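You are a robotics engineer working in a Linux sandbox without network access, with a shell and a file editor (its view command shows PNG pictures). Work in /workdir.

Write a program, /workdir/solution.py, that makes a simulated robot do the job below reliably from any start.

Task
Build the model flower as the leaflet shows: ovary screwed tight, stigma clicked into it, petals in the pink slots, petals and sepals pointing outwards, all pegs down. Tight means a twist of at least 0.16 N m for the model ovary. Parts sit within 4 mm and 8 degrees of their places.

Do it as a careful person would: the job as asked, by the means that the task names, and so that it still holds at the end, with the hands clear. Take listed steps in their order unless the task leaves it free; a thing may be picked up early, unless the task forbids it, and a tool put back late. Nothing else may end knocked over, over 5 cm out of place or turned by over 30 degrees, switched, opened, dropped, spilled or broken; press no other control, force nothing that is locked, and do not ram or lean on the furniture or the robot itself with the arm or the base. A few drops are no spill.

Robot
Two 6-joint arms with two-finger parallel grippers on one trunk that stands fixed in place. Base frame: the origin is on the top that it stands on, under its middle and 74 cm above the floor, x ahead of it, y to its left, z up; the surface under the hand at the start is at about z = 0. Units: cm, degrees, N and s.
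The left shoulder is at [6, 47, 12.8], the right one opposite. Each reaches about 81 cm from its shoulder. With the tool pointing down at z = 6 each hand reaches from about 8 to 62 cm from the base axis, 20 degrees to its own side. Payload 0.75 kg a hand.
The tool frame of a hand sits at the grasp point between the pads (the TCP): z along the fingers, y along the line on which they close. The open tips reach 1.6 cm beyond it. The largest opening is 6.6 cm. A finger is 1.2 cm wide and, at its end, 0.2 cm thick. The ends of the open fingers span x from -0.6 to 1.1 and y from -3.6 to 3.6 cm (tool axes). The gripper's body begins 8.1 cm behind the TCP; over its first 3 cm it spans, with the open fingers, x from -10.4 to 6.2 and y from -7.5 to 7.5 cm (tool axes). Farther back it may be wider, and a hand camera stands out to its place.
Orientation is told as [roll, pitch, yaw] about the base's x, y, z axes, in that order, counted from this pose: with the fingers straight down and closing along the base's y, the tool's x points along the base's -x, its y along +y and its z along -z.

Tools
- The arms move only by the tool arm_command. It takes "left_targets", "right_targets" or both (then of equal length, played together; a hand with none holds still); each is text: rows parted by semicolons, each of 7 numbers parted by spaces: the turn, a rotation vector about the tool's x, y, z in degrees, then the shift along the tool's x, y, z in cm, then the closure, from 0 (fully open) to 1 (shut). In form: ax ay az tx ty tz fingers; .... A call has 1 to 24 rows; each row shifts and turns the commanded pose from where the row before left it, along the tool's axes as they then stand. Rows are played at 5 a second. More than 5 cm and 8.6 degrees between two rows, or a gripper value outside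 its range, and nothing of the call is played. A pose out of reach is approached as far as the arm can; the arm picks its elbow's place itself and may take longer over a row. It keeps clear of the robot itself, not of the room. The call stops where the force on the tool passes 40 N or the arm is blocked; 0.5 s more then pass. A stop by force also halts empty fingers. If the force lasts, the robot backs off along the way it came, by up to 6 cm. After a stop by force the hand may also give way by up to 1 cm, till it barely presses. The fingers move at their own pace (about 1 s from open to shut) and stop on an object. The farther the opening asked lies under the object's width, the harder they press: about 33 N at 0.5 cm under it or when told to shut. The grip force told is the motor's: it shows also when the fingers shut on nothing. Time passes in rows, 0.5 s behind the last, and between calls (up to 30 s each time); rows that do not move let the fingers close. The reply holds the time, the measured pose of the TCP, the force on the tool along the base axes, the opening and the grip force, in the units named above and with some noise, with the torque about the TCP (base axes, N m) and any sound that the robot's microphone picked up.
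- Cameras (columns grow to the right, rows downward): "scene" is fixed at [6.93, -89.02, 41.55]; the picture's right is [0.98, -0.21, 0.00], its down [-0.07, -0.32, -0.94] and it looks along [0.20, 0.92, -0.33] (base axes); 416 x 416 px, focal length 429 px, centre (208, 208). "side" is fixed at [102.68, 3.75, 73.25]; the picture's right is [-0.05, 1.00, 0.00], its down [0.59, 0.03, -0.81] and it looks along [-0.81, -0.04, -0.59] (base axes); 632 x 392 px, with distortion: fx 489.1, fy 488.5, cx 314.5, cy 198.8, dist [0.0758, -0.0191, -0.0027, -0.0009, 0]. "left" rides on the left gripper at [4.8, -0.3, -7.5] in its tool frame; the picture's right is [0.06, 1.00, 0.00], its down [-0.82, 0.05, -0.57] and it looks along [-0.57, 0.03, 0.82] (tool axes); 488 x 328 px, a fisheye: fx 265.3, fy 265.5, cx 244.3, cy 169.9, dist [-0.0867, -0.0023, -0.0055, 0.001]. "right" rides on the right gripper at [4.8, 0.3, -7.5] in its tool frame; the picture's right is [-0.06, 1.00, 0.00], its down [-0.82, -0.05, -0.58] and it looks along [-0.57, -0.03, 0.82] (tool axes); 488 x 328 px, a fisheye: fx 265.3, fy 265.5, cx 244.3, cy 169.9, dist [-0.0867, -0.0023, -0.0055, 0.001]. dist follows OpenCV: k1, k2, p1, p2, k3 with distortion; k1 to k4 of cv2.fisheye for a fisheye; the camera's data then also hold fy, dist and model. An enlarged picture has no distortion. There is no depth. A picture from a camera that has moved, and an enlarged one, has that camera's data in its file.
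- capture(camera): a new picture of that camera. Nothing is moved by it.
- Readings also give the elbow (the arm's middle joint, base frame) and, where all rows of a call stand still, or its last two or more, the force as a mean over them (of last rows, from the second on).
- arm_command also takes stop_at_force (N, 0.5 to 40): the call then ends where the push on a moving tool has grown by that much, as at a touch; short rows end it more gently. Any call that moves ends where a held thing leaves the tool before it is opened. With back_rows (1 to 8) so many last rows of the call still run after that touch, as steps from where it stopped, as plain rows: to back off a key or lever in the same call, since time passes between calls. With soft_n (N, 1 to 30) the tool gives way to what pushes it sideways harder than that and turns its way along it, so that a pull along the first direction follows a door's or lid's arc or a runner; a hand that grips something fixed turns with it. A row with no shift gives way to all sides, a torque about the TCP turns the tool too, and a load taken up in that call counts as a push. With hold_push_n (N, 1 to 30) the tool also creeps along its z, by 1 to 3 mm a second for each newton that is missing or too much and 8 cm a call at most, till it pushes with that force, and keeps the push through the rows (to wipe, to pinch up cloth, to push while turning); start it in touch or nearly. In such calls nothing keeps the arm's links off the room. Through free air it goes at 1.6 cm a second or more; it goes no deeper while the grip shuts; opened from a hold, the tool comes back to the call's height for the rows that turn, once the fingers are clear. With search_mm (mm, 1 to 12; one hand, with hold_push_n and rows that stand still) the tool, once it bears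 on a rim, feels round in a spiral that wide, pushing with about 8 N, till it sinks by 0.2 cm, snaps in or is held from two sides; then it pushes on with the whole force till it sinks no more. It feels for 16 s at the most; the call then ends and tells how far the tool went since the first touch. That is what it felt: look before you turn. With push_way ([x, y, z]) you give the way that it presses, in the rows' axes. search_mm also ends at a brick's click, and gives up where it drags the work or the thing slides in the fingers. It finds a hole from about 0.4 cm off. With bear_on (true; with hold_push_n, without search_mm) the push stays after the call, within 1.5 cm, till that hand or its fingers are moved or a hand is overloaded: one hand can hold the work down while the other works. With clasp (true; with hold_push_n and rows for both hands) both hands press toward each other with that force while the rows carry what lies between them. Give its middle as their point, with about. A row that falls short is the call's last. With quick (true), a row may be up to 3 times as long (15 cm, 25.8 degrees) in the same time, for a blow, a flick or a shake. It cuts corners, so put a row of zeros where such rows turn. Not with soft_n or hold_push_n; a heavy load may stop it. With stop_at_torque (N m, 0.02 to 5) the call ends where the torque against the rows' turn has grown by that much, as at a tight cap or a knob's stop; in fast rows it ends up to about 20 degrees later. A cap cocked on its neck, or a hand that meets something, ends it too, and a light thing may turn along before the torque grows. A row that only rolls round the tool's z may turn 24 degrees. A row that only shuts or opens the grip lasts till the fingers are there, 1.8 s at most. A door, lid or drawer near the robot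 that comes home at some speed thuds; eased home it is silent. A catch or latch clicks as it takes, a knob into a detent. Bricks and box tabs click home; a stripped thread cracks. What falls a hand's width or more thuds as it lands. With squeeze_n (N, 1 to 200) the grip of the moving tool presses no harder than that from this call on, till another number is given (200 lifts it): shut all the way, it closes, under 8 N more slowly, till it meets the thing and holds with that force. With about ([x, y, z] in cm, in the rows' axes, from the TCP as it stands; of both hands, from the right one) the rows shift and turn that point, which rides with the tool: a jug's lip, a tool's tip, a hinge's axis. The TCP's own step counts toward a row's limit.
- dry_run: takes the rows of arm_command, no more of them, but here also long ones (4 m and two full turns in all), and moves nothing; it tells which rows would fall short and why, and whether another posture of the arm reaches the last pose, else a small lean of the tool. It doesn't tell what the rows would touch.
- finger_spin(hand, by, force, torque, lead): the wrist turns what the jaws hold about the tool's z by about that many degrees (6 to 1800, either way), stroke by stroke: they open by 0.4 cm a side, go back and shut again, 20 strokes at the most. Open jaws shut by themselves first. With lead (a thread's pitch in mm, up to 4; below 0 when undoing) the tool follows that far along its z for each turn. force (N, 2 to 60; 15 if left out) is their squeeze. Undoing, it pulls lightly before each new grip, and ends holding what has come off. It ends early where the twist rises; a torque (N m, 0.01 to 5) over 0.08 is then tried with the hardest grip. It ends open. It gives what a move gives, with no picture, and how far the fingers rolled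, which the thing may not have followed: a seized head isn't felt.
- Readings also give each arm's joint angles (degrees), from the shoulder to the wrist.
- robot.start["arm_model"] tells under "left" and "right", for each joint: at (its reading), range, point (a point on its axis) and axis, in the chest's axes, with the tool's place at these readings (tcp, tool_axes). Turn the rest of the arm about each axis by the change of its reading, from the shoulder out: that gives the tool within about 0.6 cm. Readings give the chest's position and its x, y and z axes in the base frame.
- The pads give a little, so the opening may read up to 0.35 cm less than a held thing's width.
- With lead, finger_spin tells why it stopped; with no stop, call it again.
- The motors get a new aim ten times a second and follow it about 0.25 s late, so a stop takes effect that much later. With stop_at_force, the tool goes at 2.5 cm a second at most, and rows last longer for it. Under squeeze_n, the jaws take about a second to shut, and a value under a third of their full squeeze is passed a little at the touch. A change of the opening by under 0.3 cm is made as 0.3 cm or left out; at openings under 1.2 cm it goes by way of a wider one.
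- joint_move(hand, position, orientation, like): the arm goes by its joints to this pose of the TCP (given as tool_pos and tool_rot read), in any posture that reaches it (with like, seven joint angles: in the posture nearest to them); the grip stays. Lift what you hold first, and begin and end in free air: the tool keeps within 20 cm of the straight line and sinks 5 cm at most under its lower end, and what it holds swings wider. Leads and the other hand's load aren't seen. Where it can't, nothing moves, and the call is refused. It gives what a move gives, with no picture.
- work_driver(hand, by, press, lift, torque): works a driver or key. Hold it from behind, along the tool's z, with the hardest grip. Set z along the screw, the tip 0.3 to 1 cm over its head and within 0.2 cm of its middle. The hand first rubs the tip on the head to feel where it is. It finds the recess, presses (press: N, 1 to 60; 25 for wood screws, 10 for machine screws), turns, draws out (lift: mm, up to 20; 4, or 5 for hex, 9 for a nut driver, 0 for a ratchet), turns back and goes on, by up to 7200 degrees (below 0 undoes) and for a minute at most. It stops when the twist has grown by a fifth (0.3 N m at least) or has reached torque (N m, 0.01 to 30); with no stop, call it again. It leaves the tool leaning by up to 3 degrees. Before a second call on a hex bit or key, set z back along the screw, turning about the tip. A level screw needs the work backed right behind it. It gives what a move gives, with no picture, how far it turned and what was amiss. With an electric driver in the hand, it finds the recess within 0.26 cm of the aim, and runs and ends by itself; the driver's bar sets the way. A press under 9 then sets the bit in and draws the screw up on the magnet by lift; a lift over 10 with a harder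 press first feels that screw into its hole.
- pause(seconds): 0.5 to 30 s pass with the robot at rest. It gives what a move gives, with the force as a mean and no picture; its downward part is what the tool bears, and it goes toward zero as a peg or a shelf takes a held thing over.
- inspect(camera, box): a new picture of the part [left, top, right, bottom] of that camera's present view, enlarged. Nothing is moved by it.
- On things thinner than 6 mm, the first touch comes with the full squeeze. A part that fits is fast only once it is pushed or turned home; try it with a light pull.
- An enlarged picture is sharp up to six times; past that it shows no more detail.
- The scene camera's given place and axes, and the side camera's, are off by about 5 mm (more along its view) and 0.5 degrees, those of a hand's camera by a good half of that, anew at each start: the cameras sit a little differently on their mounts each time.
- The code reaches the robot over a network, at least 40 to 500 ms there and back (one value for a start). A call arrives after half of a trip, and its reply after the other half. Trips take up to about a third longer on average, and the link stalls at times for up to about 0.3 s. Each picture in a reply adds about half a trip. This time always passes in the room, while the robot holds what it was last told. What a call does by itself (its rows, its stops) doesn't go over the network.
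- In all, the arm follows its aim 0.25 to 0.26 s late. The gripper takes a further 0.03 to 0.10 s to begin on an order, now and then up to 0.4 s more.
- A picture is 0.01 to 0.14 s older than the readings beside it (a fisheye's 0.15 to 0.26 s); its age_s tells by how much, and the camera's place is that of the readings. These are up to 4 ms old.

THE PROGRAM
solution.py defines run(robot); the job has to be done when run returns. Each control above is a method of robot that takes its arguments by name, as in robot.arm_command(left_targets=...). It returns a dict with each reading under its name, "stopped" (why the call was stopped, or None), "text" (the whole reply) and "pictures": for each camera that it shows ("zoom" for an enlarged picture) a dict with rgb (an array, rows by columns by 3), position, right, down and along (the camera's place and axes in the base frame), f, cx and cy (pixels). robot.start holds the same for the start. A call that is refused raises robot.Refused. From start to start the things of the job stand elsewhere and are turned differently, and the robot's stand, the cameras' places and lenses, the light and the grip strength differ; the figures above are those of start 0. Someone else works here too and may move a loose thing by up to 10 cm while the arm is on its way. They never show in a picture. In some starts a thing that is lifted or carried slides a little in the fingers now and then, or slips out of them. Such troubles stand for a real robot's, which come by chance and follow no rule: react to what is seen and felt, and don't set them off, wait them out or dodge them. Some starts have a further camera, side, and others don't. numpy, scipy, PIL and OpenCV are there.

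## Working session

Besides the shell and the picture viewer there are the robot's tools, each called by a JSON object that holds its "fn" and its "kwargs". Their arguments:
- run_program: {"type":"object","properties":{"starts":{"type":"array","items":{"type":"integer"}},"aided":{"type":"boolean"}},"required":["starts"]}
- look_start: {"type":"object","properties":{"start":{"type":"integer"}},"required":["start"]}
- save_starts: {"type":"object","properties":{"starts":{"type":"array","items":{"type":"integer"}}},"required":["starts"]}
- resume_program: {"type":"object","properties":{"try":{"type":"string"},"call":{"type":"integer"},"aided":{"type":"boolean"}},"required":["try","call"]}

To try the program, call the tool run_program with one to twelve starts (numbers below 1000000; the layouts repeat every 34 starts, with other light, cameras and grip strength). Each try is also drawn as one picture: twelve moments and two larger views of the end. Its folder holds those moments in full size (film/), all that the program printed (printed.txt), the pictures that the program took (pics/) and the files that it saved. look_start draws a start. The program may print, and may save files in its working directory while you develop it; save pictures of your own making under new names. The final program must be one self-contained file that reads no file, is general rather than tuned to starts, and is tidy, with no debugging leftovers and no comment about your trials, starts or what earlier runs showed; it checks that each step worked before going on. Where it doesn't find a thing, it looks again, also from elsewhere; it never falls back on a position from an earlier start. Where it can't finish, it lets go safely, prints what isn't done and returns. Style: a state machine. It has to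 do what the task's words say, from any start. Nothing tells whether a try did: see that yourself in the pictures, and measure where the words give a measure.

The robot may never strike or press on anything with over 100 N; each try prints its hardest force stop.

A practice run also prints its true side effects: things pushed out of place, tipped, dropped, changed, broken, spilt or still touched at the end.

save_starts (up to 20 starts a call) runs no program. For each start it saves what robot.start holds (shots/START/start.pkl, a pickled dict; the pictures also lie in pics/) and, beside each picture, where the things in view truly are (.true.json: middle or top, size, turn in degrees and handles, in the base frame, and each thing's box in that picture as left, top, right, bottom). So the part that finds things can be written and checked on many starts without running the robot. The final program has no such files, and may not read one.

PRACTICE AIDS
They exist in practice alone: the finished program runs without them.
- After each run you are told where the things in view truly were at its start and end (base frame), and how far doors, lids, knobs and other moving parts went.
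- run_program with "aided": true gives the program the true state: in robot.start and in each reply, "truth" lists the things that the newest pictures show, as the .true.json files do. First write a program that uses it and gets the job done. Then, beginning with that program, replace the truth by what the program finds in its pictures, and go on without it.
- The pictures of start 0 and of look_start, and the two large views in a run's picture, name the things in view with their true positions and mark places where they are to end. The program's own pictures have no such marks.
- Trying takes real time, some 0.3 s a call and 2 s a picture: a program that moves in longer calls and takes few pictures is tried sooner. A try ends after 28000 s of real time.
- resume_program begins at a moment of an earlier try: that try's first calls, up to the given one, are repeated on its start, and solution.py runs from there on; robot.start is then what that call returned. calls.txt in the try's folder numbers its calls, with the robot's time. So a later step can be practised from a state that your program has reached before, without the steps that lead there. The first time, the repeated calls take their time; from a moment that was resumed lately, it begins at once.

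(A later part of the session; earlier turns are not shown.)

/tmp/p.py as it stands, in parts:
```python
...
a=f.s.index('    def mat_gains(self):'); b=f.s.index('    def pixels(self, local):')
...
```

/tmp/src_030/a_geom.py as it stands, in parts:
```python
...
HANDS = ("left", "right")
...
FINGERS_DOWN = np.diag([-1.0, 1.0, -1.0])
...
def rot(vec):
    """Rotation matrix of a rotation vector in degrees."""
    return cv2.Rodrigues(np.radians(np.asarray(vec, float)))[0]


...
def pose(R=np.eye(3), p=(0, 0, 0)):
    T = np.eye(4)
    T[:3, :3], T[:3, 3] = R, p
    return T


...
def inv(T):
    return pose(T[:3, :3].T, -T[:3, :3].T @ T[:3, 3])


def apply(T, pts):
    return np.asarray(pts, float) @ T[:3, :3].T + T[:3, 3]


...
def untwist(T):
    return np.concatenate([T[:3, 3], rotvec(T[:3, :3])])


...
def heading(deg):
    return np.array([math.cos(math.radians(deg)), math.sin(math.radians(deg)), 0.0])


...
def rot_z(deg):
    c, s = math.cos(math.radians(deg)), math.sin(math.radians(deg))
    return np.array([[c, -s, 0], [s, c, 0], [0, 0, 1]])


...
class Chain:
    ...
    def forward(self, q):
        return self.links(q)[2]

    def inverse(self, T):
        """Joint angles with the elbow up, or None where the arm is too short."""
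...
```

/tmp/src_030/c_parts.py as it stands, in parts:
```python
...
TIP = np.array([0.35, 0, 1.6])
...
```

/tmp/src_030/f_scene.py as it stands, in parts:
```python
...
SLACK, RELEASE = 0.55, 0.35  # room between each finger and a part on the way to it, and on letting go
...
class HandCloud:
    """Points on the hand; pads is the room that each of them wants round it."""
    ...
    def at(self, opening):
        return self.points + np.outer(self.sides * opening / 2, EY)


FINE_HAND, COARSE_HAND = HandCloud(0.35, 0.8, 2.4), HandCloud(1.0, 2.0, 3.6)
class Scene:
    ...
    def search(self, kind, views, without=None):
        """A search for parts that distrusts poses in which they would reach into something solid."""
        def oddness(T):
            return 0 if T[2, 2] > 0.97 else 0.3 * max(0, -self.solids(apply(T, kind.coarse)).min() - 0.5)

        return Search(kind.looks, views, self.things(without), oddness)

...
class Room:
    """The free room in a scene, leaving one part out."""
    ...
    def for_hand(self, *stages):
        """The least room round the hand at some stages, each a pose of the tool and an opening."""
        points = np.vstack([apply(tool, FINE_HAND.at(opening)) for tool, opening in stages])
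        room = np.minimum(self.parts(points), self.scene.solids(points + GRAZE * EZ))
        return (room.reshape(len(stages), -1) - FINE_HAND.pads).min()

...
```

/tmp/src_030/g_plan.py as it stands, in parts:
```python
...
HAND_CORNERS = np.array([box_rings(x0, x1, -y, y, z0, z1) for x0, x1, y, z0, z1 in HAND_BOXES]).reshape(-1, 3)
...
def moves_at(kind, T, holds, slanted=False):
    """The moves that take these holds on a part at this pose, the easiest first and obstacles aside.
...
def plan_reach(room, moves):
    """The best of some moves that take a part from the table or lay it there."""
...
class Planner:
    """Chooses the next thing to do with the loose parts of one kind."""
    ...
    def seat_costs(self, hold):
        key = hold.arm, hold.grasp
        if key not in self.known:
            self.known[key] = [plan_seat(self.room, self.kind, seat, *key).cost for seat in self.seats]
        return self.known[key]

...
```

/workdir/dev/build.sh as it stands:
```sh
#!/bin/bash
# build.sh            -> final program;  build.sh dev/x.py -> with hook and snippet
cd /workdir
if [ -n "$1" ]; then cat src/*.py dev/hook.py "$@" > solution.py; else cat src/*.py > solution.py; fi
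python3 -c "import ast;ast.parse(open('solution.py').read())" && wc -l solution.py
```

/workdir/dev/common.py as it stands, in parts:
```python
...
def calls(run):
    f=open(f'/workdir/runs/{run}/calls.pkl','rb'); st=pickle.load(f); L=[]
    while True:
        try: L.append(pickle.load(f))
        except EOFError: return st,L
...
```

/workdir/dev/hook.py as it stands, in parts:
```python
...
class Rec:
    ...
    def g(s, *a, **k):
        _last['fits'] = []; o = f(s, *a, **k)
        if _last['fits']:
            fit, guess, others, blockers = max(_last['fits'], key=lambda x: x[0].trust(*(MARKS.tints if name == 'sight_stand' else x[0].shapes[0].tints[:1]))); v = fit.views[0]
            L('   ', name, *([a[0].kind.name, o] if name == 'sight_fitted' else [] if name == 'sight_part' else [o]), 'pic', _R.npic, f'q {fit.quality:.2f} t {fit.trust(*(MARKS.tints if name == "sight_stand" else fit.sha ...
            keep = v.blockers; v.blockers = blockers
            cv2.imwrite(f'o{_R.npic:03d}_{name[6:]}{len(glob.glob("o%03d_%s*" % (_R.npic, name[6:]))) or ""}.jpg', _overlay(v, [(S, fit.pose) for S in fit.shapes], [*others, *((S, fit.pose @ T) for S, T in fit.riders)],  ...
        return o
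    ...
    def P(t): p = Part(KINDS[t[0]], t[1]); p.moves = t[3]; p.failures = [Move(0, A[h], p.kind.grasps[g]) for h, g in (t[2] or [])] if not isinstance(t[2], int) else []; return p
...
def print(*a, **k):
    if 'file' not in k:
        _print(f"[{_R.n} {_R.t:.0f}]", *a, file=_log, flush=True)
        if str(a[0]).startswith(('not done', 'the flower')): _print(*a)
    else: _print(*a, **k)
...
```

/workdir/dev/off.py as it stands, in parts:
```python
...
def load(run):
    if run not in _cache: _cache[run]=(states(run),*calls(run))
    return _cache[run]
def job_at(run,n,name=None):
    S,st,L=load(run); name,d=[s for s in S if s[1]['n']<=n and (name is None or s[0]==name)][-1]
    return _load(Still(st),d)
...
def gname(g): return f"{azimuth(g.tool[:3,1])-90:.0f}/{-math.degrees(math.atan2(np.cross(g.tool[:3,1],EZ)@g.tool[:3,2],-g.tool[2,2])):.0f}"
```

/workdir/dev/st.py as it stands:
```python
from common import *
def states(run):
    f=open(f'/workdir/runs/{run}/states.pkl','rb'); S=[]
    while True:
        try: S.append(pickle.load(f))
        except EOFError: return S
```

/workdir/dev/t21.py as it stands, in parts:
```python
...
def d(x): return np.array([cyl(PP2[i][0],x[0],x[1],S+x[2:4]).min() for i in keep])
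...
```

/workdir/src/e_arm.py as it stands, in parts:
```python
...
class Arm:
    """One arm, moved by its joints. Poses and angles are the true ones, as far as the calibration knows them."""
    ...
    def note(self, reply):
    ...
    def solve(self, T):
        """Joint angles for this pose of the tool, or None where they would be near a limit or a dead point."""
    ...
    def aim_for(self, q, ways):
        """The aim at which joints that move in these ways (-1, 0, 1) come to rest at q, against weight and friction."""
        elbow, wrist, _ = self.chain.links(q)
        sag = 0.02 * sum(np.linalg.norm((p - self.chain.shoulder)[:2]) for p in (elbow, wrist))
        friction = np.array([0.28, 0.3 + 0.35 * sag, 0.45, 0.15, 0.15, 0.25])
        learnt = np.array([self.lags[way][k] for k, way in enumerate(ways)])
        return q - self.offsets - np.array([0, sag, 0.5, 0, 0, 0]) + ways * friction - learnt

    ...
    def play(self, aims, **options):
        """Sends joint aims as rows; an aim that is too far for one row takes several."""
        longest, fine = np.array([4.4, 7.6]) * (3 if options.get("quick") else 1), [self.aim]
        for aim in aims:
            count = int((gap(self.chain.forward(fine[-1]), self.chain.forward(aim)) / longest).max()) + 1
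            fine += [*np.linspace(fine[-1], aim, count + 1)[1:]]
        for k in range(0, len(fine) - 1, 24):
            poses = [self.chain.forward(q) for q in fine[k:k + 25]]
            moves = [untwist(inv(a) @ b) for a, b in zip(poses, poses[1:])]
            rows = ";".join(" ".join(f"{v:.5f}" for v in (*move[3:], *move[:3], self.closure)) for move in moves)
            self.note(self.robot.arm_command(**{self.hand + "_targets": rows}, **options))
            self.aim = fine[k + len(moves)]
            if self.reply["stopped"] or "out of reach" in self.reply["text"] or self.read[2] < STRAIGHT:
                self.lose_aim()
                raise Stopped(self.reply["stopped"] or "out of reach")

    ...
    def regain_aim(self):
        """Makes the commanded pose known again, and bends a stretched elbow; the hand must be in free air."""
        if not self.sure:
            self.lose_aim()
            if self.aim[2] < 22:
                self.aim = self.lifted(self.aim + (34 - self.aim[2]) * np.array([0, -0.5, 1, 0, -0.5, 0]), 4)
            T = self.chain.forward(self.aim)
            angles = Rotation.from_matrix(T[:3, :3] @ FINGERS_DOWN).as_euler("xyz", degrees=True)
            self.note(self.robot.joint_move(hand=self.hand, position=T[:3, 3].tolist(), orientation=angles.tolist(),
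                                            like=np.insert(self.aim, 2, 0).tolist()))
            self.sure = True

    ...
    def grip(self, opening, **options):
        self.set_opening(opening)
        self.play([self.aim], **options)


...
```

View /workdir/runs/037_start149/film.png

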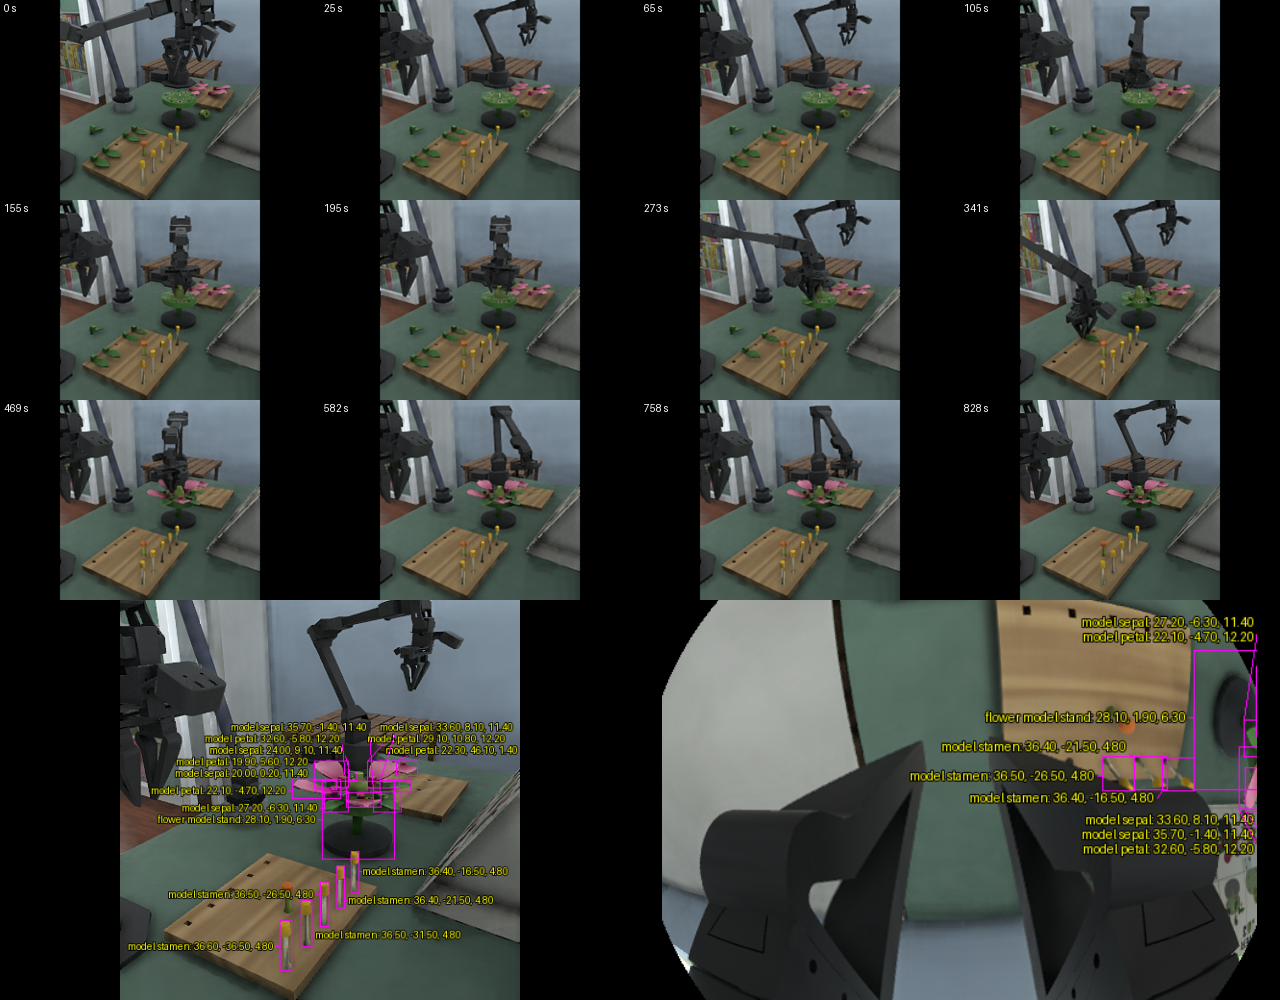

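```bash
cd /workdir; cat src/g_plan.py; sed -n '/def fetch/,/seen = self.sight_part/p' src/h_job.py; cd dev; python3 - <<'E'
from off import *
S,st,L=load('037_start149')
for i in (320,321,322,323,339,340,341):
    n,kw,o=L[i-1]; print(i,n,o['text'][:330].replace('\n',' | ') if n=='arm_command' else '', o.get('left_joint angles'))
E
```

```text
# ---------------------------------------------------------------- planning

NEVER, TOPPLE, RELAY = 1e3, 15.0, 4.0  # costs
STANDOFF = shift([0, 0, -5.0])
HAND_CORNERS = np.array([box_rings(x0, x1, -y, y, z0, z1) for x0, x1, y, z0, z1 in HAND_BOXES]).reshape(-1, 3)


class Move:
    """A pose of a hand's tool, the grasp that goes with it, and what it costs."""

    def __init__(self, cost=NEVER, arm=None, grasp=None, tool=None):
        self.cost, self.arm, self.grasp, self.tool = cost, arm, grasp, tool

    def plus(self, cost):
        return Move(self.cost + cost, self.arm, self.grasp, self.tool)


def by_cost(option):
    return option.cost


def strain(arm, T):
    """Cost of holding the tool at a pose, by its slant and by the arm's posture."""
    if T[2, 2] > -0.42 or abs(T[2, 1]) > 0.8 or (HAND_CORNERS @ T[2, :3]).min() + T[2, 3] < 0.9:
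        return NEVER
    q = arm.solve(T)
    if q is None:
        return NEVER
    excess = np.array([angle_between(T[:3, 2], -EZ), 46 - arm.bend(q), q[2] - 148, abs(q[3]) - 50, 32 - q[4],
                       abs(q[5]) - 150])
    return ((np.maximum(excess, 0) / (55, 11, 10, 50, 14, 30)) ** 2).sum()


def tightness(room, least=0.1):
    """Cost of working with this much room."""
    return NEVER if room < least else 3 * (max(0, 0.7 - room) / 0.6) ** 2 + 6 * (room < 0.1)


def moves_at(kind, T, holds, slanted=False):
    """The moves that take these holds on a part at this pose, the easiest first and obstacles aside.

    A round part that lies is taken from straight above, or with slanted also from its sides.
    """
    spins = kind.spins if slanted or abs(T[2, 2]) > 0.9 else kind.spins[::12]
    moves = [Move(hold.cost, hold.arm, hold.grasp, T @ spin @ hold.grasp.tool) for hold in holds for spin in spins]
    moves = [move.plus(strain(move.arm, move.tool) + slanted * 2 * move.tool[2, 1] ** 2) for move in moves]
    return sorted((move for move in moves if move.cost < NEVER), key=by_cost)


def cheapest(moves, hindrance):
    """The best of some sorted moves; their hindrance is slow to reckon and is left out where it can't matter."""
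    best = Move()
    for move in moves[:30]:
        if move.cost >= best.cost - 0.1:
            break
        best = min(best, move.plus(hindrance(move)), key=by_cost)
    return best


def plan_reach(room, moves):
    """The best of some moves that take a part from the table or lay it there."""
    def hindrance(move):
        tool, grasp = move.tool, move.grasp
        if move.arm.solve(tool @ STANDOFF) is None or move.arm.solve(shift(3 * EZ) @ tool) is None:
            return NEVER
        stages = (tool, grasp.width + 2 * SLACK), (shift(1.5 * EZ) @ tool, grasp.width), (tool @ STANDOFF, grasp.wide)
        hand = apply(tool, FINE_HAND.at(grasp.width + 2 * SLACK))
        near_base = (np.linalg.norm((hand - move.arm.chain.shoulder)[hand[:, 2] < 10.5, :2], axis=1) < 12.4).any()
        return tightness(room.for_hand(*stages), -0.3) + 6 * near_base

    return cheapest(moves, hindrance)


def blindness(kind, move, stand):
    """Cost of aiming with little of the disc in view, past the fingers and the part that they hold."""
    grasp, mount = move.grasp, move.arm.mount
    body = np.vstack([apply(inv(grasp.tool), kind.cloud), FINE_HAND.at(grasp.width)])
    marks = apply(inv(shift(2 * EZ) @ move.tool @ mount) @ stand, MARKS.vertices[::3])
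    clear = cKDTree(unit(apply(inv(mount), body)), balanced_tree=False).query(unit(marks))[0] > 0.06
    share = np.mean(clear & (np.abs(marks[:, :2]).max(1) < 0.7 * marks[:, 2]))
    return NEVER if share < 0.04 else max(0, 0.15 / share - 0.7)


def plan_seat(room, kind, seat, arm, grasp):
    """The best move that puts a part into a seat with this hand and grasp."""
    place, camera = room.scene.stand @ seat, grasp.tool @ arm.mount
    sight = apply(inv(camera), kind.foot)
    if angle_between(grasp.tool[:3, 2], -EZ) > 62 or abs(sight[1]) > 0.62 * sight[2]:
        return Move()
    end_on = max(0, 16 - angle_between(camera[:3, 3] - kind.foot, EZ)) / 6

    def hindrance(move):
        way = [arm.chain.forward(arm.lifted(arm.solve(move.tool), rise)) for rise in (0, 1.4, 2.8)]
        ray = np.linspace(place[:3, 3], apply(way[-1], arm.mount[:3, 3]), 24)[2:]
        stages = (move.tool, grasp.width + RELEASE), *((tool, grasp.width) for tool in way)
        return (1.5 * (room.parts(ray).min() < 0.45) + blindness(kind, move, room.scene.stand)
                + tightness(room.for_hand(*stages)))

    return cheapest(moves_at(kind, place, [Move(end_on ** 2, arm, grasp)]), hindrance)


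def plan_stroke(arms, centre):
    """An arm and its joint angles, 3 degrees apart, along a long clockwise turn round a point, with the least lean."""
    for lean, arm in itertools.product((0, 10, 16, 22, 28, 34), arms):
        runs = [[]]
        for yaw in range(720, 0, -3):
            q = arm.solve(pose(rot_z(yaw) @ rot_y(-lean) @ FINGERS_DOWN, centre) @ shift(-PAD[2] * EZ))
            if q is None or runs[-1] and np.abs(q - runs[-1][-1]).max() > 20:
                runs.append([])
            if q is not None:
                runs[-1].append(q)
        path = max(runs, key=len)[1:-1]
        if len(path) > 28:
            return arm, path
    raise Stopped("out of reach")


def lying(kind, R, place=(0, 0, 0)):
    """The pose of a part that lies on the table at this place, turned in this way."""
    cloud = kind.cloud @ R.T
    return kind.tidy(pose(R, place - cloud.mean(0) * [1, 1, 0] - cloud[:, 2].min() * EZ))


def on_bare_table(kind, T, grasp):
    """Cost of a grasp on a part that lies at this pose with nothing near it."""
    costs = [NEVER]
    for tool in (T @ spin @ grasp.tool for spin in kind.spins[::12]):
        if tool[2, 2] < -0.55 and abs(tool[2, 1]) < 0.5:
            heights = apply(tool, FINE_HAND.at(grasp.width + 2 * SLACK))[:, 2] + GRAZE
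            costs.append((angle_between(tool[:3, 2], -EZ) / 55) ** 2 + tightness((heights - FINE_HAND.pads).min()))
    return min(costs)


def free_places(room, radius):
    """Free places on the table, well apart from each other; roomy ones and those between the arms come first."""
    places = grid(np.arange(8, 47, 2.0), np.arange(-32, 33, 2.0), [0.0]).reshape(-1, 3)
    ring = np.array([r * heading(angle) + 3 * EZ for r in (radius / 2, radius) for angle in range(0, 360, 30)])
    places = places[room.around((places[:, None] + ring).reshape(-1, 3), 3).reshape(len(places), -1).min(1) > 2.4]
    chosen = []
    for place in places[np.argsort(0.3 * np.abs(places[:, 1]) - room.around(places + 11 * EZ, 9))]:
        if all(np.linalg.norm(place - other) > 6.5 for other in chosen):
            chosen.append(place)
    return chosen[:10]


class Plan:
    """Which part to take by which move, and where to: into a seat, or to a spot on the table."""

    def __init__(self, cost=NEVER, part=None, pick=None, seat=None, spot=None):
        self.cost, self.part, self.pick, self.seat, self.spot = cost, part, pick, seat, spot
        self.place = None  # the part's pose in its seat, with the turn that suits the hand
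        self.approaches = self.misses = 0


class Planner:
    """Chooses the next thing to do with the loose parts of one kind."""

    def __init__(self, scene, kind):
        self.scene, self.kind, self.room = scene, kind, Room(scene)
        self.seats, self.known = scene.free_seats(kind), {}
        self.holds = [Move(grasp.cost, arm, grasp) for arm in scene.arms for grasp in kind.grasps]

    def seat_costs(self, hold):
        key = hold.arm, hold.grasp
            self.known[key] = [plan_seat(self.room, self.kind, seat, *key).cost for seat in self.seats]

    def picks(self, part):
        """The ways to take a part, the best first."""
        room = Room(self.scene, part)
        lifts = np.vstack([apply(shift(rise * EZ) @ part.pose, self.kind.coarse) for rise in (1, 2, 3.5)])
        burden = 3 * (room.parts(lifts).min() < 0.25)
        found = [plan_reach(room, moves_at(self.kind, part.pose, [hold.plus(burden + part.bad_luck(hold))], True))
                 for hold in self.holds]
        return sorted((move for move in found if move.cost < NEVER), key=by_cost)

    def choose(self):
        """Pairs the parts with the seats. Hard seats and parts on or near the stand come first, as the flower grows."""
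        picks = {part: self.picks(part) for part in self.scene.loose if part.kind is self.kind}
        picks = {part: options for part, options in picks.items() if options and part.centre[2] > DISC_LEVEL} or picks
        plans = [[min((Plan(pick.cost + self.seat_costs(pick)[k], part, pick, seat) for pick in options),
                      key=by_cost, default=Plan()) for k, seat in enumerate(self.seats)]
                 for part, options in picks.items()]
        costs = np.array([[plan.cost for plan in row] for row in plans])
        pairs = [plans[i][k] for i, k in zip(*linear_sum_assignment(np.minimum(costs, 9 + costs / NEVER)))]
        easy = [plan for plan in pairs if plan.cost < 7]
        if easy:
            return max(easy, key=lambda plan: plan.cost - 1.3 * plan.pick.cost
                       + max(0, 24 - np.linalg.norm((plan.part.centre - self.scene.stand[:3, 3])[:2])))
        prospects = self.prospects()
        best = min(pairs + [self.relay(part, options[:16], prospects) for part, options in picks.items()], key=by_cost)
        if best.cost > TOPPLE:
            best = min(best, *(self.topple(part, options[:8]) for part, options in picks.items()), key=by_cost)
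        return best if best.cost < NEVER else None

    def prospects(self):
        """For each rest of a part, the holds that can take it from there, at the cost of all that then remains."""
        kind, holds = self.kind, self.holds
        rests = [lying(kind, R) for R in Looks.turns(kind.rests[:5], [0])]
        ease = np.array([[on_bare_table(kind, T, hold.grasp) for hold in holds] for T in rests])
        remaining = seating = np.array([min(self.seat_costs(hold)) for hold in holds])
        for _ in range(3):
            from_rest = (ease + remaining + [hold.cost for hold in holds]).min(1, keepdims=True)
            remaining = np.minimum(seating, RELAY + (ease + from_rest).min(0))
        return [sorted((hold.plus(later) for hold, now, later in zip(holds, row, remaining) if now + later < NEVER),
                       key=by_cost)[:14] for row in ease]

    def relay(self, part, picks, prospects):
        """The best way to lay a part down so that it is nearer to being fitted."""
        kind, room = self.kind, Room(self.scene, part)
        places, options = free_places(room, kind.shape.radius), []
        for up, onward in zip(kind.rests, prospects):
            rest, onward = lying(kind, Looks.turns([up], [0])[0]), [hold.plus(part.bad_luck(hold)) for hold in onward]
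            holds = [pick for pick in picks if on_bare_table(kind, rest, pick.grasp) < NEVER]
            for R in Looks.turns([up], [0] if kind.is_round and abs(up[2]) > 0.9 else range(0, 360, 30)):
                for spot in (lying(kind, R, place) for place in places):
                    lay = moves_at(kind, spot, holds[:6])
                    take = moves_at(kind, spot, onward) if lay else []
                    if take:
                        options.append((lay[0].cost + take[0].cost, spot, lay, take))
        best = Plan()
        for least, spot, lay, take in sorted(options, key=lambda option: option[0])[:60]:
            if RELAY + least >= best.cost - 0.3:
                break
            move = plan_reach(room, lay)
            if move.cost < NEVER:
                pick = next(pick for pick in picks if (pick.arm, pick.grasp) == (move.arm, move.grasp))
                cost = RELAY + move.cost + plan_reach(room, take).cost
                best = min(best, Plan(cost, part, pick, spot=spot), key=by_cost)
        return best

    def topple(self, part, picks):
        """The best way to stand a part on the table so tilted that it falls toward its handiest rest when let go."""
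        kind, room = self.kind, Room(self.scene, part)
        places, rests = free_places(room, kind.shape.radius + 2)[:4], Looks.turns(kind.rests[:1], range(0, 360, 45))
        options = []
        for pick, lean, rest in itertools.product(picks, (62, 54, 44, 34), rests):
            fingers = rest @ pick.grasp.tool[:3, 2]
            tilt = max(0, angle_between(fingers, -EZ) - lean)
            for place in places:
                spot = lying(kind, rot(tilt * unit(np.cross(fingers, -EZ))) @ rest, place + 0.3 * EZ)
                options += [(move.plus(TOPPLE + tilt / 10), pick, spot) for move in moves_at(kind, spot, [pick])[:1]]
        options = sorted(options, key=lambda option: option[0].cost)[:60]
        return min((Plan(plan_reach(room, [move]).cost, part, pick, spot=spot) for move, pick, spot in options),
                   key=by_cost, default=Plan())
    def fetch(self):
        """Looks at the chosen part from close by, and takes it."""
        scene, part, pick = self.scene, self.plan.part, self.plan.pick
        arm, grasp, kind = pick.arm, pick.grasp, part.kind
        part.moves += 1
        self.use(arm)
        arm.set_opening(grasp.wide)
        self.travel(arm.solve(pick.tool @ STANDOFF))
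        seen = self.sight_part(part)
320 inspect  None
321 arm_command t: 480.6 | left_tool_pos: [21.02, 45.91, 7.16] | left_tool_rot: [-3.9, -35.9, 126.6] | left_wrist_force: [1.4, 0.2, 1.5] | left_mean force: [0.89, 0.37, 1.08] | left_torque: [0.06, 0.08, -0.02] | left_gripper_width: 4.62 | left_finger_force: 0.1 | left_joint angles: [28.4, -8.6, 0.0, 140.5, -18.3, 80.4, 162.0] | left_elbow: [7.2, 46.29, 43.41] | ri [28.4, -8.6, 0.0, 140.5, -18.3, 80.4, 162.0]
322 inspect  None
323 arm_command t: 481.9 | left_tool_pos: [20.55, 46.88, 5.63] | left_tool_rot: [-4.1, -35.8, 126.6] | left_wrist_force: [1.2, -1.7, 1.1] | left_torque: [-0.02, 0.1, 0.02] | left_gripper_width: 2.64 | left_finger_force: 0.2 | left_joint angles: [26.9, -7.6, 0.0, 143.5, -19.5, 76.1, 162.3] | left_elbow: [7.69, 46.08, 43.29] | left hand out of reach, approached as [26.9, -7.6, 0.0, 143.5, -19.5, 76.1, 162.3]
339 arm_command t: 507.1 | left_tool_pos: [21.04, 46.53, 7.37] | left_tool_rot: [3.5, 25.4, -54.8] | left_wrist_force: [0.9, 0.5, 2.2] | left_mean force: [0.37, -0.44, 1.18] | left_torque: [0.02, 0.04, -0.05] | left_gripper_width: 4.62 | left_finger_force: 0.1 | left_joint angles: [23.3, -17.7, 0.0, 144.2, -16.7, 74.5, -24.8] | left_elbow: [2.79, 48.38, 43.2] | ri [23.3, -17.7, 0.0, 144.2, -16.7, 74.5, -24.8]
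340 inspect  None
341 arm_command t: 508.5 | left_tool_pos: [20.82, 47.29, 5.59] | left_tool_rot: [3.6, 25.8, -54.6] | left_wrist_force: [0.5, -1.2, 2.5] | left_torque: [0.05, 0.07, 0.03] | left_gripper_width: 2.64 | left_finger_force: 0.1 | left_joint angles: [21.8, -15.5, 0.0, 146.7, -17.9, 70.0, -24.3] | left_elbow: [3.9, 47.81, 43.3] | left hand out of reach, approached as fa [21.8, -15.5, 0.0, 146.7, -17.9, 70.0, -24.3]
```

```bash
cd /workdir/dev; python3 - <<'E'
from off import *
S,st,L=load('037_start149')
for i in (323,341,495,516):
    n,kw,o=L[i-1]; print(i,n,o['text'][o['text'].find('left hand'):][:600].replace('\n',' | '),kw)
j=job_at('037_start149',322); a=j.arms[0]; print(a.offsets,a.chain.shoulder)
for k in (320,338):
    j=job_at('037_start149',k); a=j.arms[0]; t=j.plan.pick.tool; q=a.chain.inverse(t); r=a.chain.forward(a.aim_for(q,np.zeros(6,int)))
    print(untwist(t),q,'commanded',r[:3,3], np.linalg.norm((r[:3,3]-a.chain.shoulder)[:2]), 'tip', apply(r,TIP))
# all out-of-reach replies in the recorded runs
import re
for f in sorted(glob.glob('/workdir/runs/0[23]*/calls.txt')):
    pass
E
head -c 600 ../runs/037_start149/calls.txt
```

```text
323 arm_command left hand out of reach, approached as far as the arm can: row 2 (row 2: the arm would meet the robot's body; short by 0.6 cm and 0.0 degrees) | right_tool_pos: [23.9, -43.76, 27.23] | right_tool_rot: [1.3, -0.4, -2.3] | right_wrist_force: [0.2, -0.1, 0.0] | right_torque: [0.03, -0.01, 0.01] | right_gripper_width: 2.07 | right_finger_force: 0.1 | right_joint angles: [9.0, -33.2, 0.0, 111.6, 1.2, 101.0, 11.5] | right_elbow: [-5.29, -48.79, 41.2] | left joints allow a turn about the tool's z of: [330.0, -10.0] | chest position: [-0.0, 0.01, 12.79] | chest axes: [[1.0, 0.0, 0.0], [0.0, 1.0, 0.0], [0.0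, 0.0, 1.0]] {'left_targets': '-0.14072 0.11580 -0.21707 0.02529 -0.09600 1.05255 0.62121;0.22129 0.04799 -0.28534 -0.10808 -0.13501 1.56932 0.62121;0.08123 0.01751 -0.02180 -0.04229 -0.04572 0.57598 0.62121;0.00000 0.00000 0.00000 0.00000 0.00000 0.00000 0.62121;0.00000 0.00000 0.00000 0.00000 0.00000 0.00000 0.62121', 'quick': False}
341 arm_command left hand out of reach, approached as far as the arm can: row 2 (row 2: the arm would meet the robot's body; short by 0.3 cm and 0.0 degrees) | right_tool_pos: [23.9, -43.76, 27.23] | right_tool_rot: [1.3, -0.4, -2.4] | right_wrist_force: [-0.3, -0.7, 0.3] | right_torque: [0.01, 0.01, 0.01] | right_gripper_width: 2.07 | right_finger_force: 0.1 | right_joint angles: [9.0, -33.2, 0.0, 111.6, 1.2, 101.0, 11.5] | right_elbow: [-5.29, -48.79, 41.2] | left joints allow a turn about the tool's z of: [150.0, -200.0] | chest position: [-0.0, 0.01, 12.79] | chest axes: [[1.0, 0.0, 0.0], [0.0, 1.0, 0.0], [0.0, 0.0, 1.0]] {'left_targets': '-0.25081 0.25961 -0.09599 0.03965 0.21324 1.03352 0.62121;0.22667 0.29464 -0.23037 0.00277 -0.02690 1.41513 0.62121;0.08282 0.10881 -0.08303 0.00087 -0.00935 0.51668 0.62121;0.00000 0.00000 0.00000 0.00000 0.00000 0.00000 0.62121;0.00000 0.00000 0.00000 0.00000 0.00000 0.00000 0.62121', 'quick': False}
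495 arm_command left hand out of reach, approached as far as the arm can: row 2 (row 2: the arm would meet the robot's body; short by 0.4 cm and 0.0 degrees) | right_tool_pos: [23.9, -43.76, 27.23] | right_tool_rot: [1.3, -0.4, -2.4] | right_wrist_force: [-0.5, -0.3, -0.3] | right_torque: [-0.02, -0.01, 0.0] | right_gripper_width: 2.07 | right_finger_force: 0.0 | right_joint angles: [9.0, -33.2, 0.0, 111.6, 1.2, 101.0, 11.5] | right_elbow: [-5.29, -48.79, 41.2] | left joints allow a turn about the tool's z of: [330.0, -10.0] | chest position: [-0.0, 0.01, 12.79] | chest axes: [[1.0, 0.0, 0.0], [0.0, 1.0, 0.0], [0.0, 0.0, 1.0]] {'left_targets': '0.68465 -0.25169 -0.30207 -0.01021 -0.09720 1.09309 0.62121;0.56002 -0.49366 -0.44073 -0.02143 -0.07237 1.49308 0.62121;0.21044 -0.18534 -0.16285 -0.00556 -0.02036 0.56018 0.62121;0.00000 0.00000 0.00000 0.00000 0.00000 0.00000 0.62121;0.00000 0.00000 0.00000 0.00000 0.00000 0.00000 0.62121', 'quick': False}
516 joint_move ] {'hand': 'left', 'position': [21.731914515818705, 46.28424745266783, 10.804616426882763], 'orientation': [11.13766319018794, 12.944353027000016, -51.9245832968879], 'like': [23.07446968701028, -32.294099764918535, 0.0, 144.69639864750104, -16.62337556796781, 74.17968367119836, -24.631626142618703]}
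[ 1.083 -0.098  0.078 -3.224 -0.178 -1.75 ] [ 6.   47.01 12.79]
[  20.47    49.35     3.606 -132.503   75.285   41.443] [ 24.367  -5.681 148.09  -25.688  69.328 161.225] commanded [20.293 48.702  3.581] 14.392735890901838 tip [20.02  49.296  2.08 ]
[  20.706   49.036    3.336  -78.438 -136.28   -24.241] [ 20.032 -13.189 151.105 -23.05   62.565 -25.379] commanded [20.56  48.459  3.381] 14.632003851948667 tip [20.074 49.333  2.084]
1 0.9 s joint_move
2 3.2 s arm_command
3 4.0 s joint_move
4 6.2 s arm_command
5 6.3 s capture
6 7.9 s arm_command
7 8.1 s inspect
8 10.4 s arm_command
9 10.6 s inspect
10 13.1 s arm_command
11 13.2 s inspect
12 16.0 s arm_command
13 16.1 s inspect
14 19.0 s arm_command
15 19.1 s inspect
16 21.8 s arm_command
17 21.9 s inspect
18 25.0 s arm_command
19 27.4 s arm_command
20 27.6 s inspect
21 30.1 s arm_command
22 30.2 s inspect
23 33.0 s arm_command
24 33.1 s inspect
25 36.1 s arm_command
26 36.2 s inspect
27 39.2 s arm_command
28 39.3 s inspect
29 42.1 s arm_command
30 42.2 s inspect
```

```bash
cd /workdir/dev; cat t21.py; grep -l dry_run *.py; cat $(grep -l dry_run e*.py | tail -1); cat ../src/a_geom.py | sed -n 95,149p
```

```text
from common import *
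np.set_printoptions(precision=2)
B_,free=pickle.load(open('dev/selfcol.pkl','rb')); S=np.array([6,-47.])
HC=HandCloud(.35,.6,.8); H=HC.at(6.6)
def cyl(P,R,Z,c): a=np.hypot(*(P[:,:2]-c).T)-R; b=P[:,2]-Z; return np.hypot(np.maximum(a,0),np.maximum(b,0))+np.minimum(np.maximum(a,b),0)
Ts=[T for t,T in B_ if not t]; PP=[apply(T,H) for T in Ts]; PP2=[(P[P[:,2]<14],np.flatnonzero(P[:,2]<14)) for P in PP]
keep=[i for i,(P,_) in enumerate(PP2) if len(P)]
def d(x): return np.array([cyl(PP2[i][0],x[0],x[1],S+x[2:4]).min() for i in keep])
r=least_squares(d,[11,7,0,0],loss='soft_l1',f_scale=.3,diff_step=.01,x_scale=1); print(r.x,np.percentile(r.fun,[1,5,25,50,75,95,99]))
x=r.x; rows=[]
for i in keep:
    P,ix=PP2[i]; e=cyl(P,x[0],x[1],S+x[2:4]); k=e.argmin(); rows.append([e[k],*H[ix[k]],P[k,2],azimuth(P[k,:2]-S)])
rows=np.array(rows)
for name,m in [('finger tip',rows[:,3]>-2),('finger',(rows[:,3]<=-2)&(rows[:,3]>-6.9)),('rail',(rows[:,3]<=-8)&(np.abs(rows[:,2])>4.1)),('camera',(rows[:,1]>3.9)),('housing',rows[:,1]<-3.9),('wrist',(rows[:,3]<-11.3)&(abs(rows[:,1])<3.9))]:
    if m.any(): print(name,m.sum(),np.percentile(rows[m,0],[0,5,25,50,75,95,100]))
for a in range(-20,130,15):
    m=(rows[:,5]>=a)&(rows[:,5]<a+15)&(rows[:,3]>-8)
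    if m.sum()>3: print('az',a,m.sum(),np.percentile(rows[m,0],[5,50,95]))
for z in range(0,10):
    m=(rows[:,4]>=z)&(rows[:,4]<z+1)&(rows[:,3]>-8)
    if m.sum()>3: print('z',z,m.sum(),np.percentile(rows[m,0],[5,50,95]))
Ts=[T for t,T in B_ if t]; PP=[apply(T,H) for T in Ts]
r=least_squares(lambda x:np.array([cyl(P,x[0],x[1],x[2:4]).min() for P in PP]),[5.5,4,0,0],loss='soft_l1',f_scale=.3,diff_step=.01); print('trunk',r.x,np.percentile(r.fun,[1,5,25,50,75,95,99]))
e8.py
def run(robot):
    arm=Arm(robot,'right'); arm.regain_aim(); rng=np.random.default_rng(1); out=[]
    T0=arm.chain.forward(arm.aim)
    def row(A,B):
        m=untwist(inv(A)@B); return " ".join(f"{v:.4f}" for v in (*m[3:],*m[:3],0))
    for k in range(1000):
        while True:
            az=rng.uniform(-10,110); trunk=k%5==0
            base=np.zeros(2) if trunk else arm.chain.shoulder[:2]
            if trunk: az=rng.uniform(-90,20)
            la=rng.uniform(0,360)
            R=rot(heading(la)*rng.uniform(0,60))@rot_z(rng.uniform(0,360))@DOWN
            z=rng.uniform(0.5,7) if k%3 else rng.uniform(5,25)
            A=pose(R,[*(base+27*heading(az)[:2]),z]); B=pose(R,[*(base+5*heading(az)[:2]),z])
            qa=arm.solve(A); qb=arm.chain.inverse(B)
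            if qa is not None and abs(qa[5])<150 and (HAND_CORNERS@A[2,:3]).min()+z>.9: break
        Ts=[T0]+[arm.chain.forward(q) for q in np.linspace(arm.aim,qa,7)[1:]]+[B]
        try: o=robot.dry_run(right_targets=";".join(row(a,b) for a,b in zip(Ts,Ts[1:])))['text']
        except robot.Refused as e: o=str(e)
        out.append((trunk,A,B,o))
    _pickle.dump((robot.start,out),open('dry.pkl','wb'))
DOWN=FINGERS_DOWN

def rot_y(deg):
    c, s = math.cos(math.radians(deg)), math.sin(math.radians(deg))
    return np.array([[c, 0, s], [0, 1, 0], [-s, 0, c]])


def rot_z(deg):
    c, s = math.cos(math.radians(deg)), math.sin(math.radians(deg))
    return np.array([[c, -s, 0], [s, c, 0], [0, 0, 1]])


# ---------------------------------------------------------------- kinematics

class Chain:
    """Closed-form kinematics of one arm; joints: waist, shoulder, elbow, roll, pitch, spin."""

    def __init__(self, hand, start):
        model = start["arm_model"][hand]
        points = np.array(model["point"]) + start["chest position"]
        self.sign = 1 if hand == "right" else -1
        self.shoulder = points[1]
        self.upper = np.linalg.norm(points[3] - points[1])
        self.fore = np.linalg.norm(points[5] - points[3])
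        self.tool = np.linalg.norm(np.array(model["tcp"]) - model["point"][5])
        rise = (points[3] - points[1]) @ rot_z(self.sign * model["at"][0])
        self.kink = math.degrees(math.atan2(rise[0], rise[2])) - model["at"][1]
        self.limits = np.delete(np.array(model["range"]), 2, axis=0)

    def links(self, q):
        """Elbow, wrist and the tool's pose."""
        waist = rot_z(self.sign * q[0])
        elbow = self.shoulder + self.upper * (waist @ rot_y(q[1] + self.kink))[:, 2]
        fore = waist @ rot_y(q[1] + q[2])
        wrist = elbow + self.fore * fore[:, 2]
        R = fore @ rot_z(self.sign * q[3]) @ rot_y(q[4]) @ rot_z(self.sign * q[5])
        return elbow, wrist, pose(R, wrist + self.tool * R[:, 2])

    def forward(self, q):
        return self.links(q)[2]

    def inverse(self, T):
        """Joint angles with the elbow up, or None where the arm is too short."""
        d = T[:3, 3] - self.tool * T[:3, 2] - self.shoulder
        length = np.linalg.norm(d)
        cos = (length ** 2 - self.upper ** 2 - self.fore ** 2) / (2 * self.upper * self.fore)
        if abs(cos) >= 1:
            return None
        bend = math.acos(cos)
        lean = math.acos(d[2] / length) - math.atan2(self.fore * math.sin(bend), self.upper + self.fore * cos)
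        waist, shoulder, elbow = azimuth(d), math.degrees(lean) - self.kink, math.degrees(bend) + self.kink
        W = (rot_z(waist) @ rot_y(shoulder + elbow)).T @ T[:3, :3]
        pitch = math.degrees(math.acos(min(1, max(-1, W[2, 2]))))
        roll = math.degrees(math.atan2(W[1, 2], W[0, 2]))
        spin = math.degrees(math.atan2(W[2, 1], -W[2, 0]))
        return np.array([self.sign * waist, shoulder, elbow, self.sign * roll, pitch, self.sign * spin])
```

```bash
cd /workdir; python3 dev/t21.py; cd dev; cat > t64.py <<'E'
from off import *
j=job_at('037_start149',320,'fetch'); j=job_at('037_start149',323,'fetch')
part=j.plan.part; print(untwist(part.pose),part.pose[:3,:3]); a=j.arms[0]; room=Room(j.scene,part); P=Planner(j.scene,part.kind)
for h in P.holds:
    if h.arm is not a: continue
    ms=moves_at(part.kind,part.pose,[h],True)
    if not ms: continue
    m=ms[0]; tool=m.tool; g=m.grasp; hand=apply(tool,FINE_HAND.at(g.width+2*SLACK))
    r=np.linalg.norm((hand-a.chain.shoulder)[:,:2],axis=1); d=np.maximum(r-10.7,hand[:,2]-9); k=d.argmin()
    print(gname(g),g.width,'strain',round(m.cost,1),'reach',round(plan_reach(room,ms).cost,1),'room',round(room.for_hand((tool,g.width+2*SLACK)),2),'drum',round(d[k],1),FINE_HAND.at(g.width+2*SLACK)[k].round(1),'seat',round(min(P.seat_costs(h)),1))
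E
python3 t64.py
```

```text
[10.52  9.06  0.58  0.41] [-1.87 -1.16 -0.46 -0.01  0.38  2.68  4.48]
finger tip 258 [-1.69 -0.64 -0.13  0.32  0.85  3.71  5.69]
finger 231 [-1.19 -0.66 -0.22  0.06  0.33  0.76  1.07]
rail 64 [-1.55 -1.2  -0.75 -0.47  0.02  0.36  0.97]
camera 63 [-1.83 -1.57 -1.05 -0.58 -0.33  0.1   4.45]
housing 56 [-2.36 -2.23 -1.37 -0.87 -0.32  0.28  5.07]
wrist 2 [-1.02 -1.   -0.94 -0.86 -0.78 -0.72 -0.7 ]
az -20 31 [-0.5   0.1   1.92]
az -5 54 [-0.66 -0.25  3.83]
az 10 67 [-0.72  0.13  3.21]
az 25 77 [-0.36  0.43  2.85]
az 40 56 [-0.12  0.27  1.14]
az 55 72 [-1.06 -0.17  1.94]
az 70 74 [-1.03 -0.46  0.63]
az 85 53 [-0.63  0.26  2.93]
az 100 37 [-0.19  0.81  1.92]
az 115 5 [0.98 1.15 3.08]
z 0 6 [-1.64 -0.95 -0.33]
z 2 14 [-0.41  0.17  0.6 ]
z 3 10 [-0.35  0.35  0.81]
z 4 16 [-0.6   0.21  1.02]
z 5 27 [-0.33  0.36  0.85]
z 6 30 [-0.55  0.24  0.9 ]
z 7 58 [-1.21  0.11  0.81]
z 8 218 [-0.8  -0.23  0.57]
z 9 100 [-0.01  0.27  0.83]
trunk [ 4.57  8.7   0.24 -0.06] [-1.88 -1.44 -0.59 -0.06  0.67  6.65 11.14]
[ 20.336  49.925   1.383  12.916  13.327 -59.5  ] [[ 0.487  0.869  0.083]
 [-0.822  0.489 -0.293]
 [-0.295  0.074  0.953]]
0/10 1.4 strain 0.4 reach 15.8 room 0.06 drum 0.3 [ 2.7 -3.9 -5.3] seat 0.1
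0/-0 1.4 strain 0.5 reach 20.5 room -0.28 drum -0.2 [ 2.5 -3.9 -5. ] seat 0.0
0/-10 1.4 strain 0.8 reach 1000.0 room -0.98 drum -0.5 [ 2.  -3.9 -4.2] seat 0.1
0/-20 1.4 strain 1.3 reach 1000.0 room -1.78 drum -0.7 [ 2.  -3.9 -4.2] seat 0.2
0/-30 1.4 strain 1.8 reach 1000.0 room -1.91 drum -1.1 [ 2.5 -3.9 -5. ] seat 1.9
0/-40 1.4 strain 2.2 reach 1000.0 room -2.02 drum -1.1 [ 2.7 -3.9 -5.3] seat 3.5
0/-50 1.4 strain 2.5 reach 1000.0 room -2.06 drum -1.1 [ 1.2 -3.8 -6.2] seat 1000.0
0/-60 1.4 strain 2.6 reach 1000.0 room -2.64 drum -1.9 [ 2.9 -6.3 -8.1] seat 1000.0
-180/50 1.4 strain 2.4 reach 1000.0 room -2.06 drum -1.1 [-0.4  3.8 -5.9] seat 1000.0
-180/40 1.4 strain 2.2 reach 1000.0 room -2.04 drum -1.1 [-1.4  3.9 -5.6] seat 1000.0
-180/30 1.4 strain 1.9 reach 1000.0 room -1.91 drum -1.1 [-2.5  3.9 -4.9] seat 1000.0
-180/20 1.4 strain 1.4 reach 1000.0 room -2.02 drum -1.0 [-2.4  3.9 -4.2] seat 4.0
-180/10 1.4 strain 0.9 reach 1000.0 room -1.33 drum -0.8 [-2.4  3.9 -4.2] seat 0.6
-180/-0 1.4 strain 0.6 reach 1000.0 room -0.71 drum -0.5 [-2.4  3.9 -4.2] seat 0.3
-180/-10 1.4 strain 0.4 reach 1000.0 room -0.3 drum -0.1 [-2.4  3.9 -4.2] seat 0.2
-180/-20 1.4 strain 0.7 reach 8.7 room 0.21 drum 0.4 [-2.4  3.9 -4.2] seat 0.3
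-180/-30 1.4 strain 1.2 reach 7.2 room 0.78 drum 1.0 [-2.4  3.9 -4.2] seat 1000.0
0/-75 1.4 strain 3.2 reach 1000.0 room -2.89 drum -2.0 [ 2.9 -6.3 -8.1] seat 1000.0
```

```bash
cd /workdir/dev; cat > t65.py <<'E'
from off import *
import re
S,st,L=load('037_start149'); j=job_at('037_start149',323,'fetch'); a=j.arms[0]; HC=HandCloud(.35,.6,.8)
for i,(n,kw,o) in enumerate(L):
    if n=='arm_command' and 'out of reach' in o['text']:
        w=a.opening; a.note(o); T=a.chain.forward(a.read); s=''
        for op in (a.opening,w,6.6):
            H=HC.at(op); P=apply(T,H); r=np.linalg.norm((P-a.chain.shoulder)[:,:2],axis=1)-10.7; z=P[:,2]-9
            d=np.hypot(np.maximum(r,0),np.maximum(z,0))+np.minimum(np.maximum(r,z),0); k=d.argmin(); s+=f' | {op:.1f}: {d[k]:.2f} {H[k].round(1)} z{P[k,2]:.1f}'
        print(i+1,re.search(r'short by [\d.]+',o['text'])[0],s)
    elif isinstance(o,dict) and 'left_tool_pos' in o: a.note(o)
E
python3 t65.py | head -14
```

```text
323 short by 0.6  | 2.6: 1.17 [-2.   3.5 -3.2] z9.2 | 4.6: 0.51 [-2.   4.5 -3.2] z9.1 | 6.6: -0.08 [-1.8  5.3 -2.7] z8.6
329 short by 0.6  | 2.5: 1.16 [-2.1  3.6 -3.5] z9.2 | 4.7: 0.43 [-2.   4.6 -3.2] z8.9 | 6.6: -0.15 [-1.8  5.3 -2.7] z8.4
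335 short by 0.6  | 2.6: 1.12 [-2.1  3.6 -3.5] z9.2 | 4.6: 0.43 [-2.1  4.6 -3.5] z9.1 | 6.6: -0.18 [-2.   5.5 -3.2] z8.8
341 short by 0.3  | 2.6: 1.03 [ 1.8 -3.5 -3.1] z9.0 | 4.6: 0.31 [ 1.8 -4.5 -3.1] z8.9 | 6.6: -0.33 [ 1.7 -5.4 -2.8] z8.6
347 short by 0.4  | 2.7: 1.13 [-2.   3.6 -3.2] z9.3 | 4.7: 0.49 [-2.   4.6 -3.2] z9.2 | 6.6: -0.14 [-1.8  5.3 -2.7] z8.6
353 short by 1.2  | 2.5: 1.05 [ 1.6 -3.2 -2.6] z9.4 | 4.6: 0.29 [ 1.5 -4.1 -2. ] z8.8 | 6.6: -0.34 [ 1.5 -4.9 -1.8] z8.5
359 short by 0.6  | 2.6: 1.14 [-2.1  3.6 -3.5] z9.2 | 4.6: 0.44 [-2.   4.5 -3.2] z8.9 | 6.6: -0.17 [-1.8  5.3 -2.7] z8.4
376 short by 0.5  | 2.6: 1.04 [-2.   3.5 -3.2] z9.1 | 4.6: 0.34 [-2.   4.5 -3.2] z9.0 | 6.6: -0.26 [-1.8  5.3 -2.7] z8.5
382 short by 0.5  | 2.8: 1.05 [-2.   3.6 -3.2] z9.3 | 4.6: 0.44 [-1.8  4.3 -2.7] z8.7 | 6.6: -0.21 [-1.8  5.3 -2.7] z8.7
388 short by 0.3  | 2.7: 1.09 [-2.   3.6 -3.2] z9.1 | 4.5: 0.46 [-2.   4.5 -3.2] z9.0 | 6.6: -0.16 [-1.8  5.3 -2.7] z8.5
394 short by 0.8  | 2.6: 0.95 [ 1.7 -3.4 -2.8] z9.2 | 4.6: 0.25 [ 1.6 -4.3 -2.6] z8.9 | 6.6: -0.36 [ 1.5 -5.  -2. ] z8.3
400 short by 0.5  | 2.6: 1.17 [-2.   3.5 -3.2] z9.3 | 4.6: 0.51 [-1.8  4.3 -2.7] z8.8 | 6.6: -0.13 [-1.8  5.3 -2.7] z8.7
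406 short by 0.6  | 2.6: 1.01 [ 1.8 -3.5 -3.1] z9.3 | 4.5: 0.31 [ 1.7 -4.3 -2.8] z8.9 | 6.6: -0.35 [ 1.6 -5.3 -2.6] z8.6
412 short by 0.6  | 2.6: 1.08 [-2.   3.5 -3.2] z9.3 | 4.5: 0.41 [-1.8  4.3 -2.7] z8.8 | 6.6: -0.26 [-1.8  5.3 -2.7] z8.7
```

```bash
cd /workdir; cat > dev/e10.py <<'E'
def run(robot):
    out=[]
    for hand in HANDS:
      arm=Arm(robot,hand); arm.regain_aim(); T0=arm.chain.forward(arm.aim)
      for actual,told in ((6.6,6.6),(6.6,2.0),(2.0,2.0)) if hand=='left' else ((2.0,2.0),):
        arm.grip(actual); rng=np.random.default_rng(1)
        def row(A,B):
            m=untwist(inv(A)@B); return " ".join(f"{v:.4f}" for v in (*m[3:],*m[:3],1-told/6.6))
        for k in range(300 if actual<3 else 40):
            while True:
                az=-arm.side*rng.uniform(-20,110); base=arm.chain.shoulder[:2]; la=rng.uniform(0,360)
                R=rot(heading(la)*rng.uniform(0,45))@rot_z(rng.uniform(0,360))@FINGERS_DOWN; z=rng.uniform(1.2,4.5)
                A=pose(R,[*(base+25*heading(az)[:2]),z]); B=pose(R,[*(base+9*heading(az)[:2]),z]); qa=arm.solve(A)
                if qa is not None and abs(qa[5])<150 and (HAND_CORNERS@A[2,:3]).min()+z>.9: break
            Ts=[T0]+[arm.chain.forward(q) for q in np.linspace(arm.aim,qa,7)[1:]]+[B]
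            try: o=robot.dry_run(**{hand+'_targets':";".join(row(a,b) for a,b in zip(Ts,Ts[1:]))})['text']
            except robot.Refused as e: o=str(e)
            out.append((hand,actual,told,A,B,o))
    _pickle.dump((robot.start,out),open('dry.pkl','wb'))
E
dev/build.sh dev/e10.py
```

```text
2261 solution.py
```

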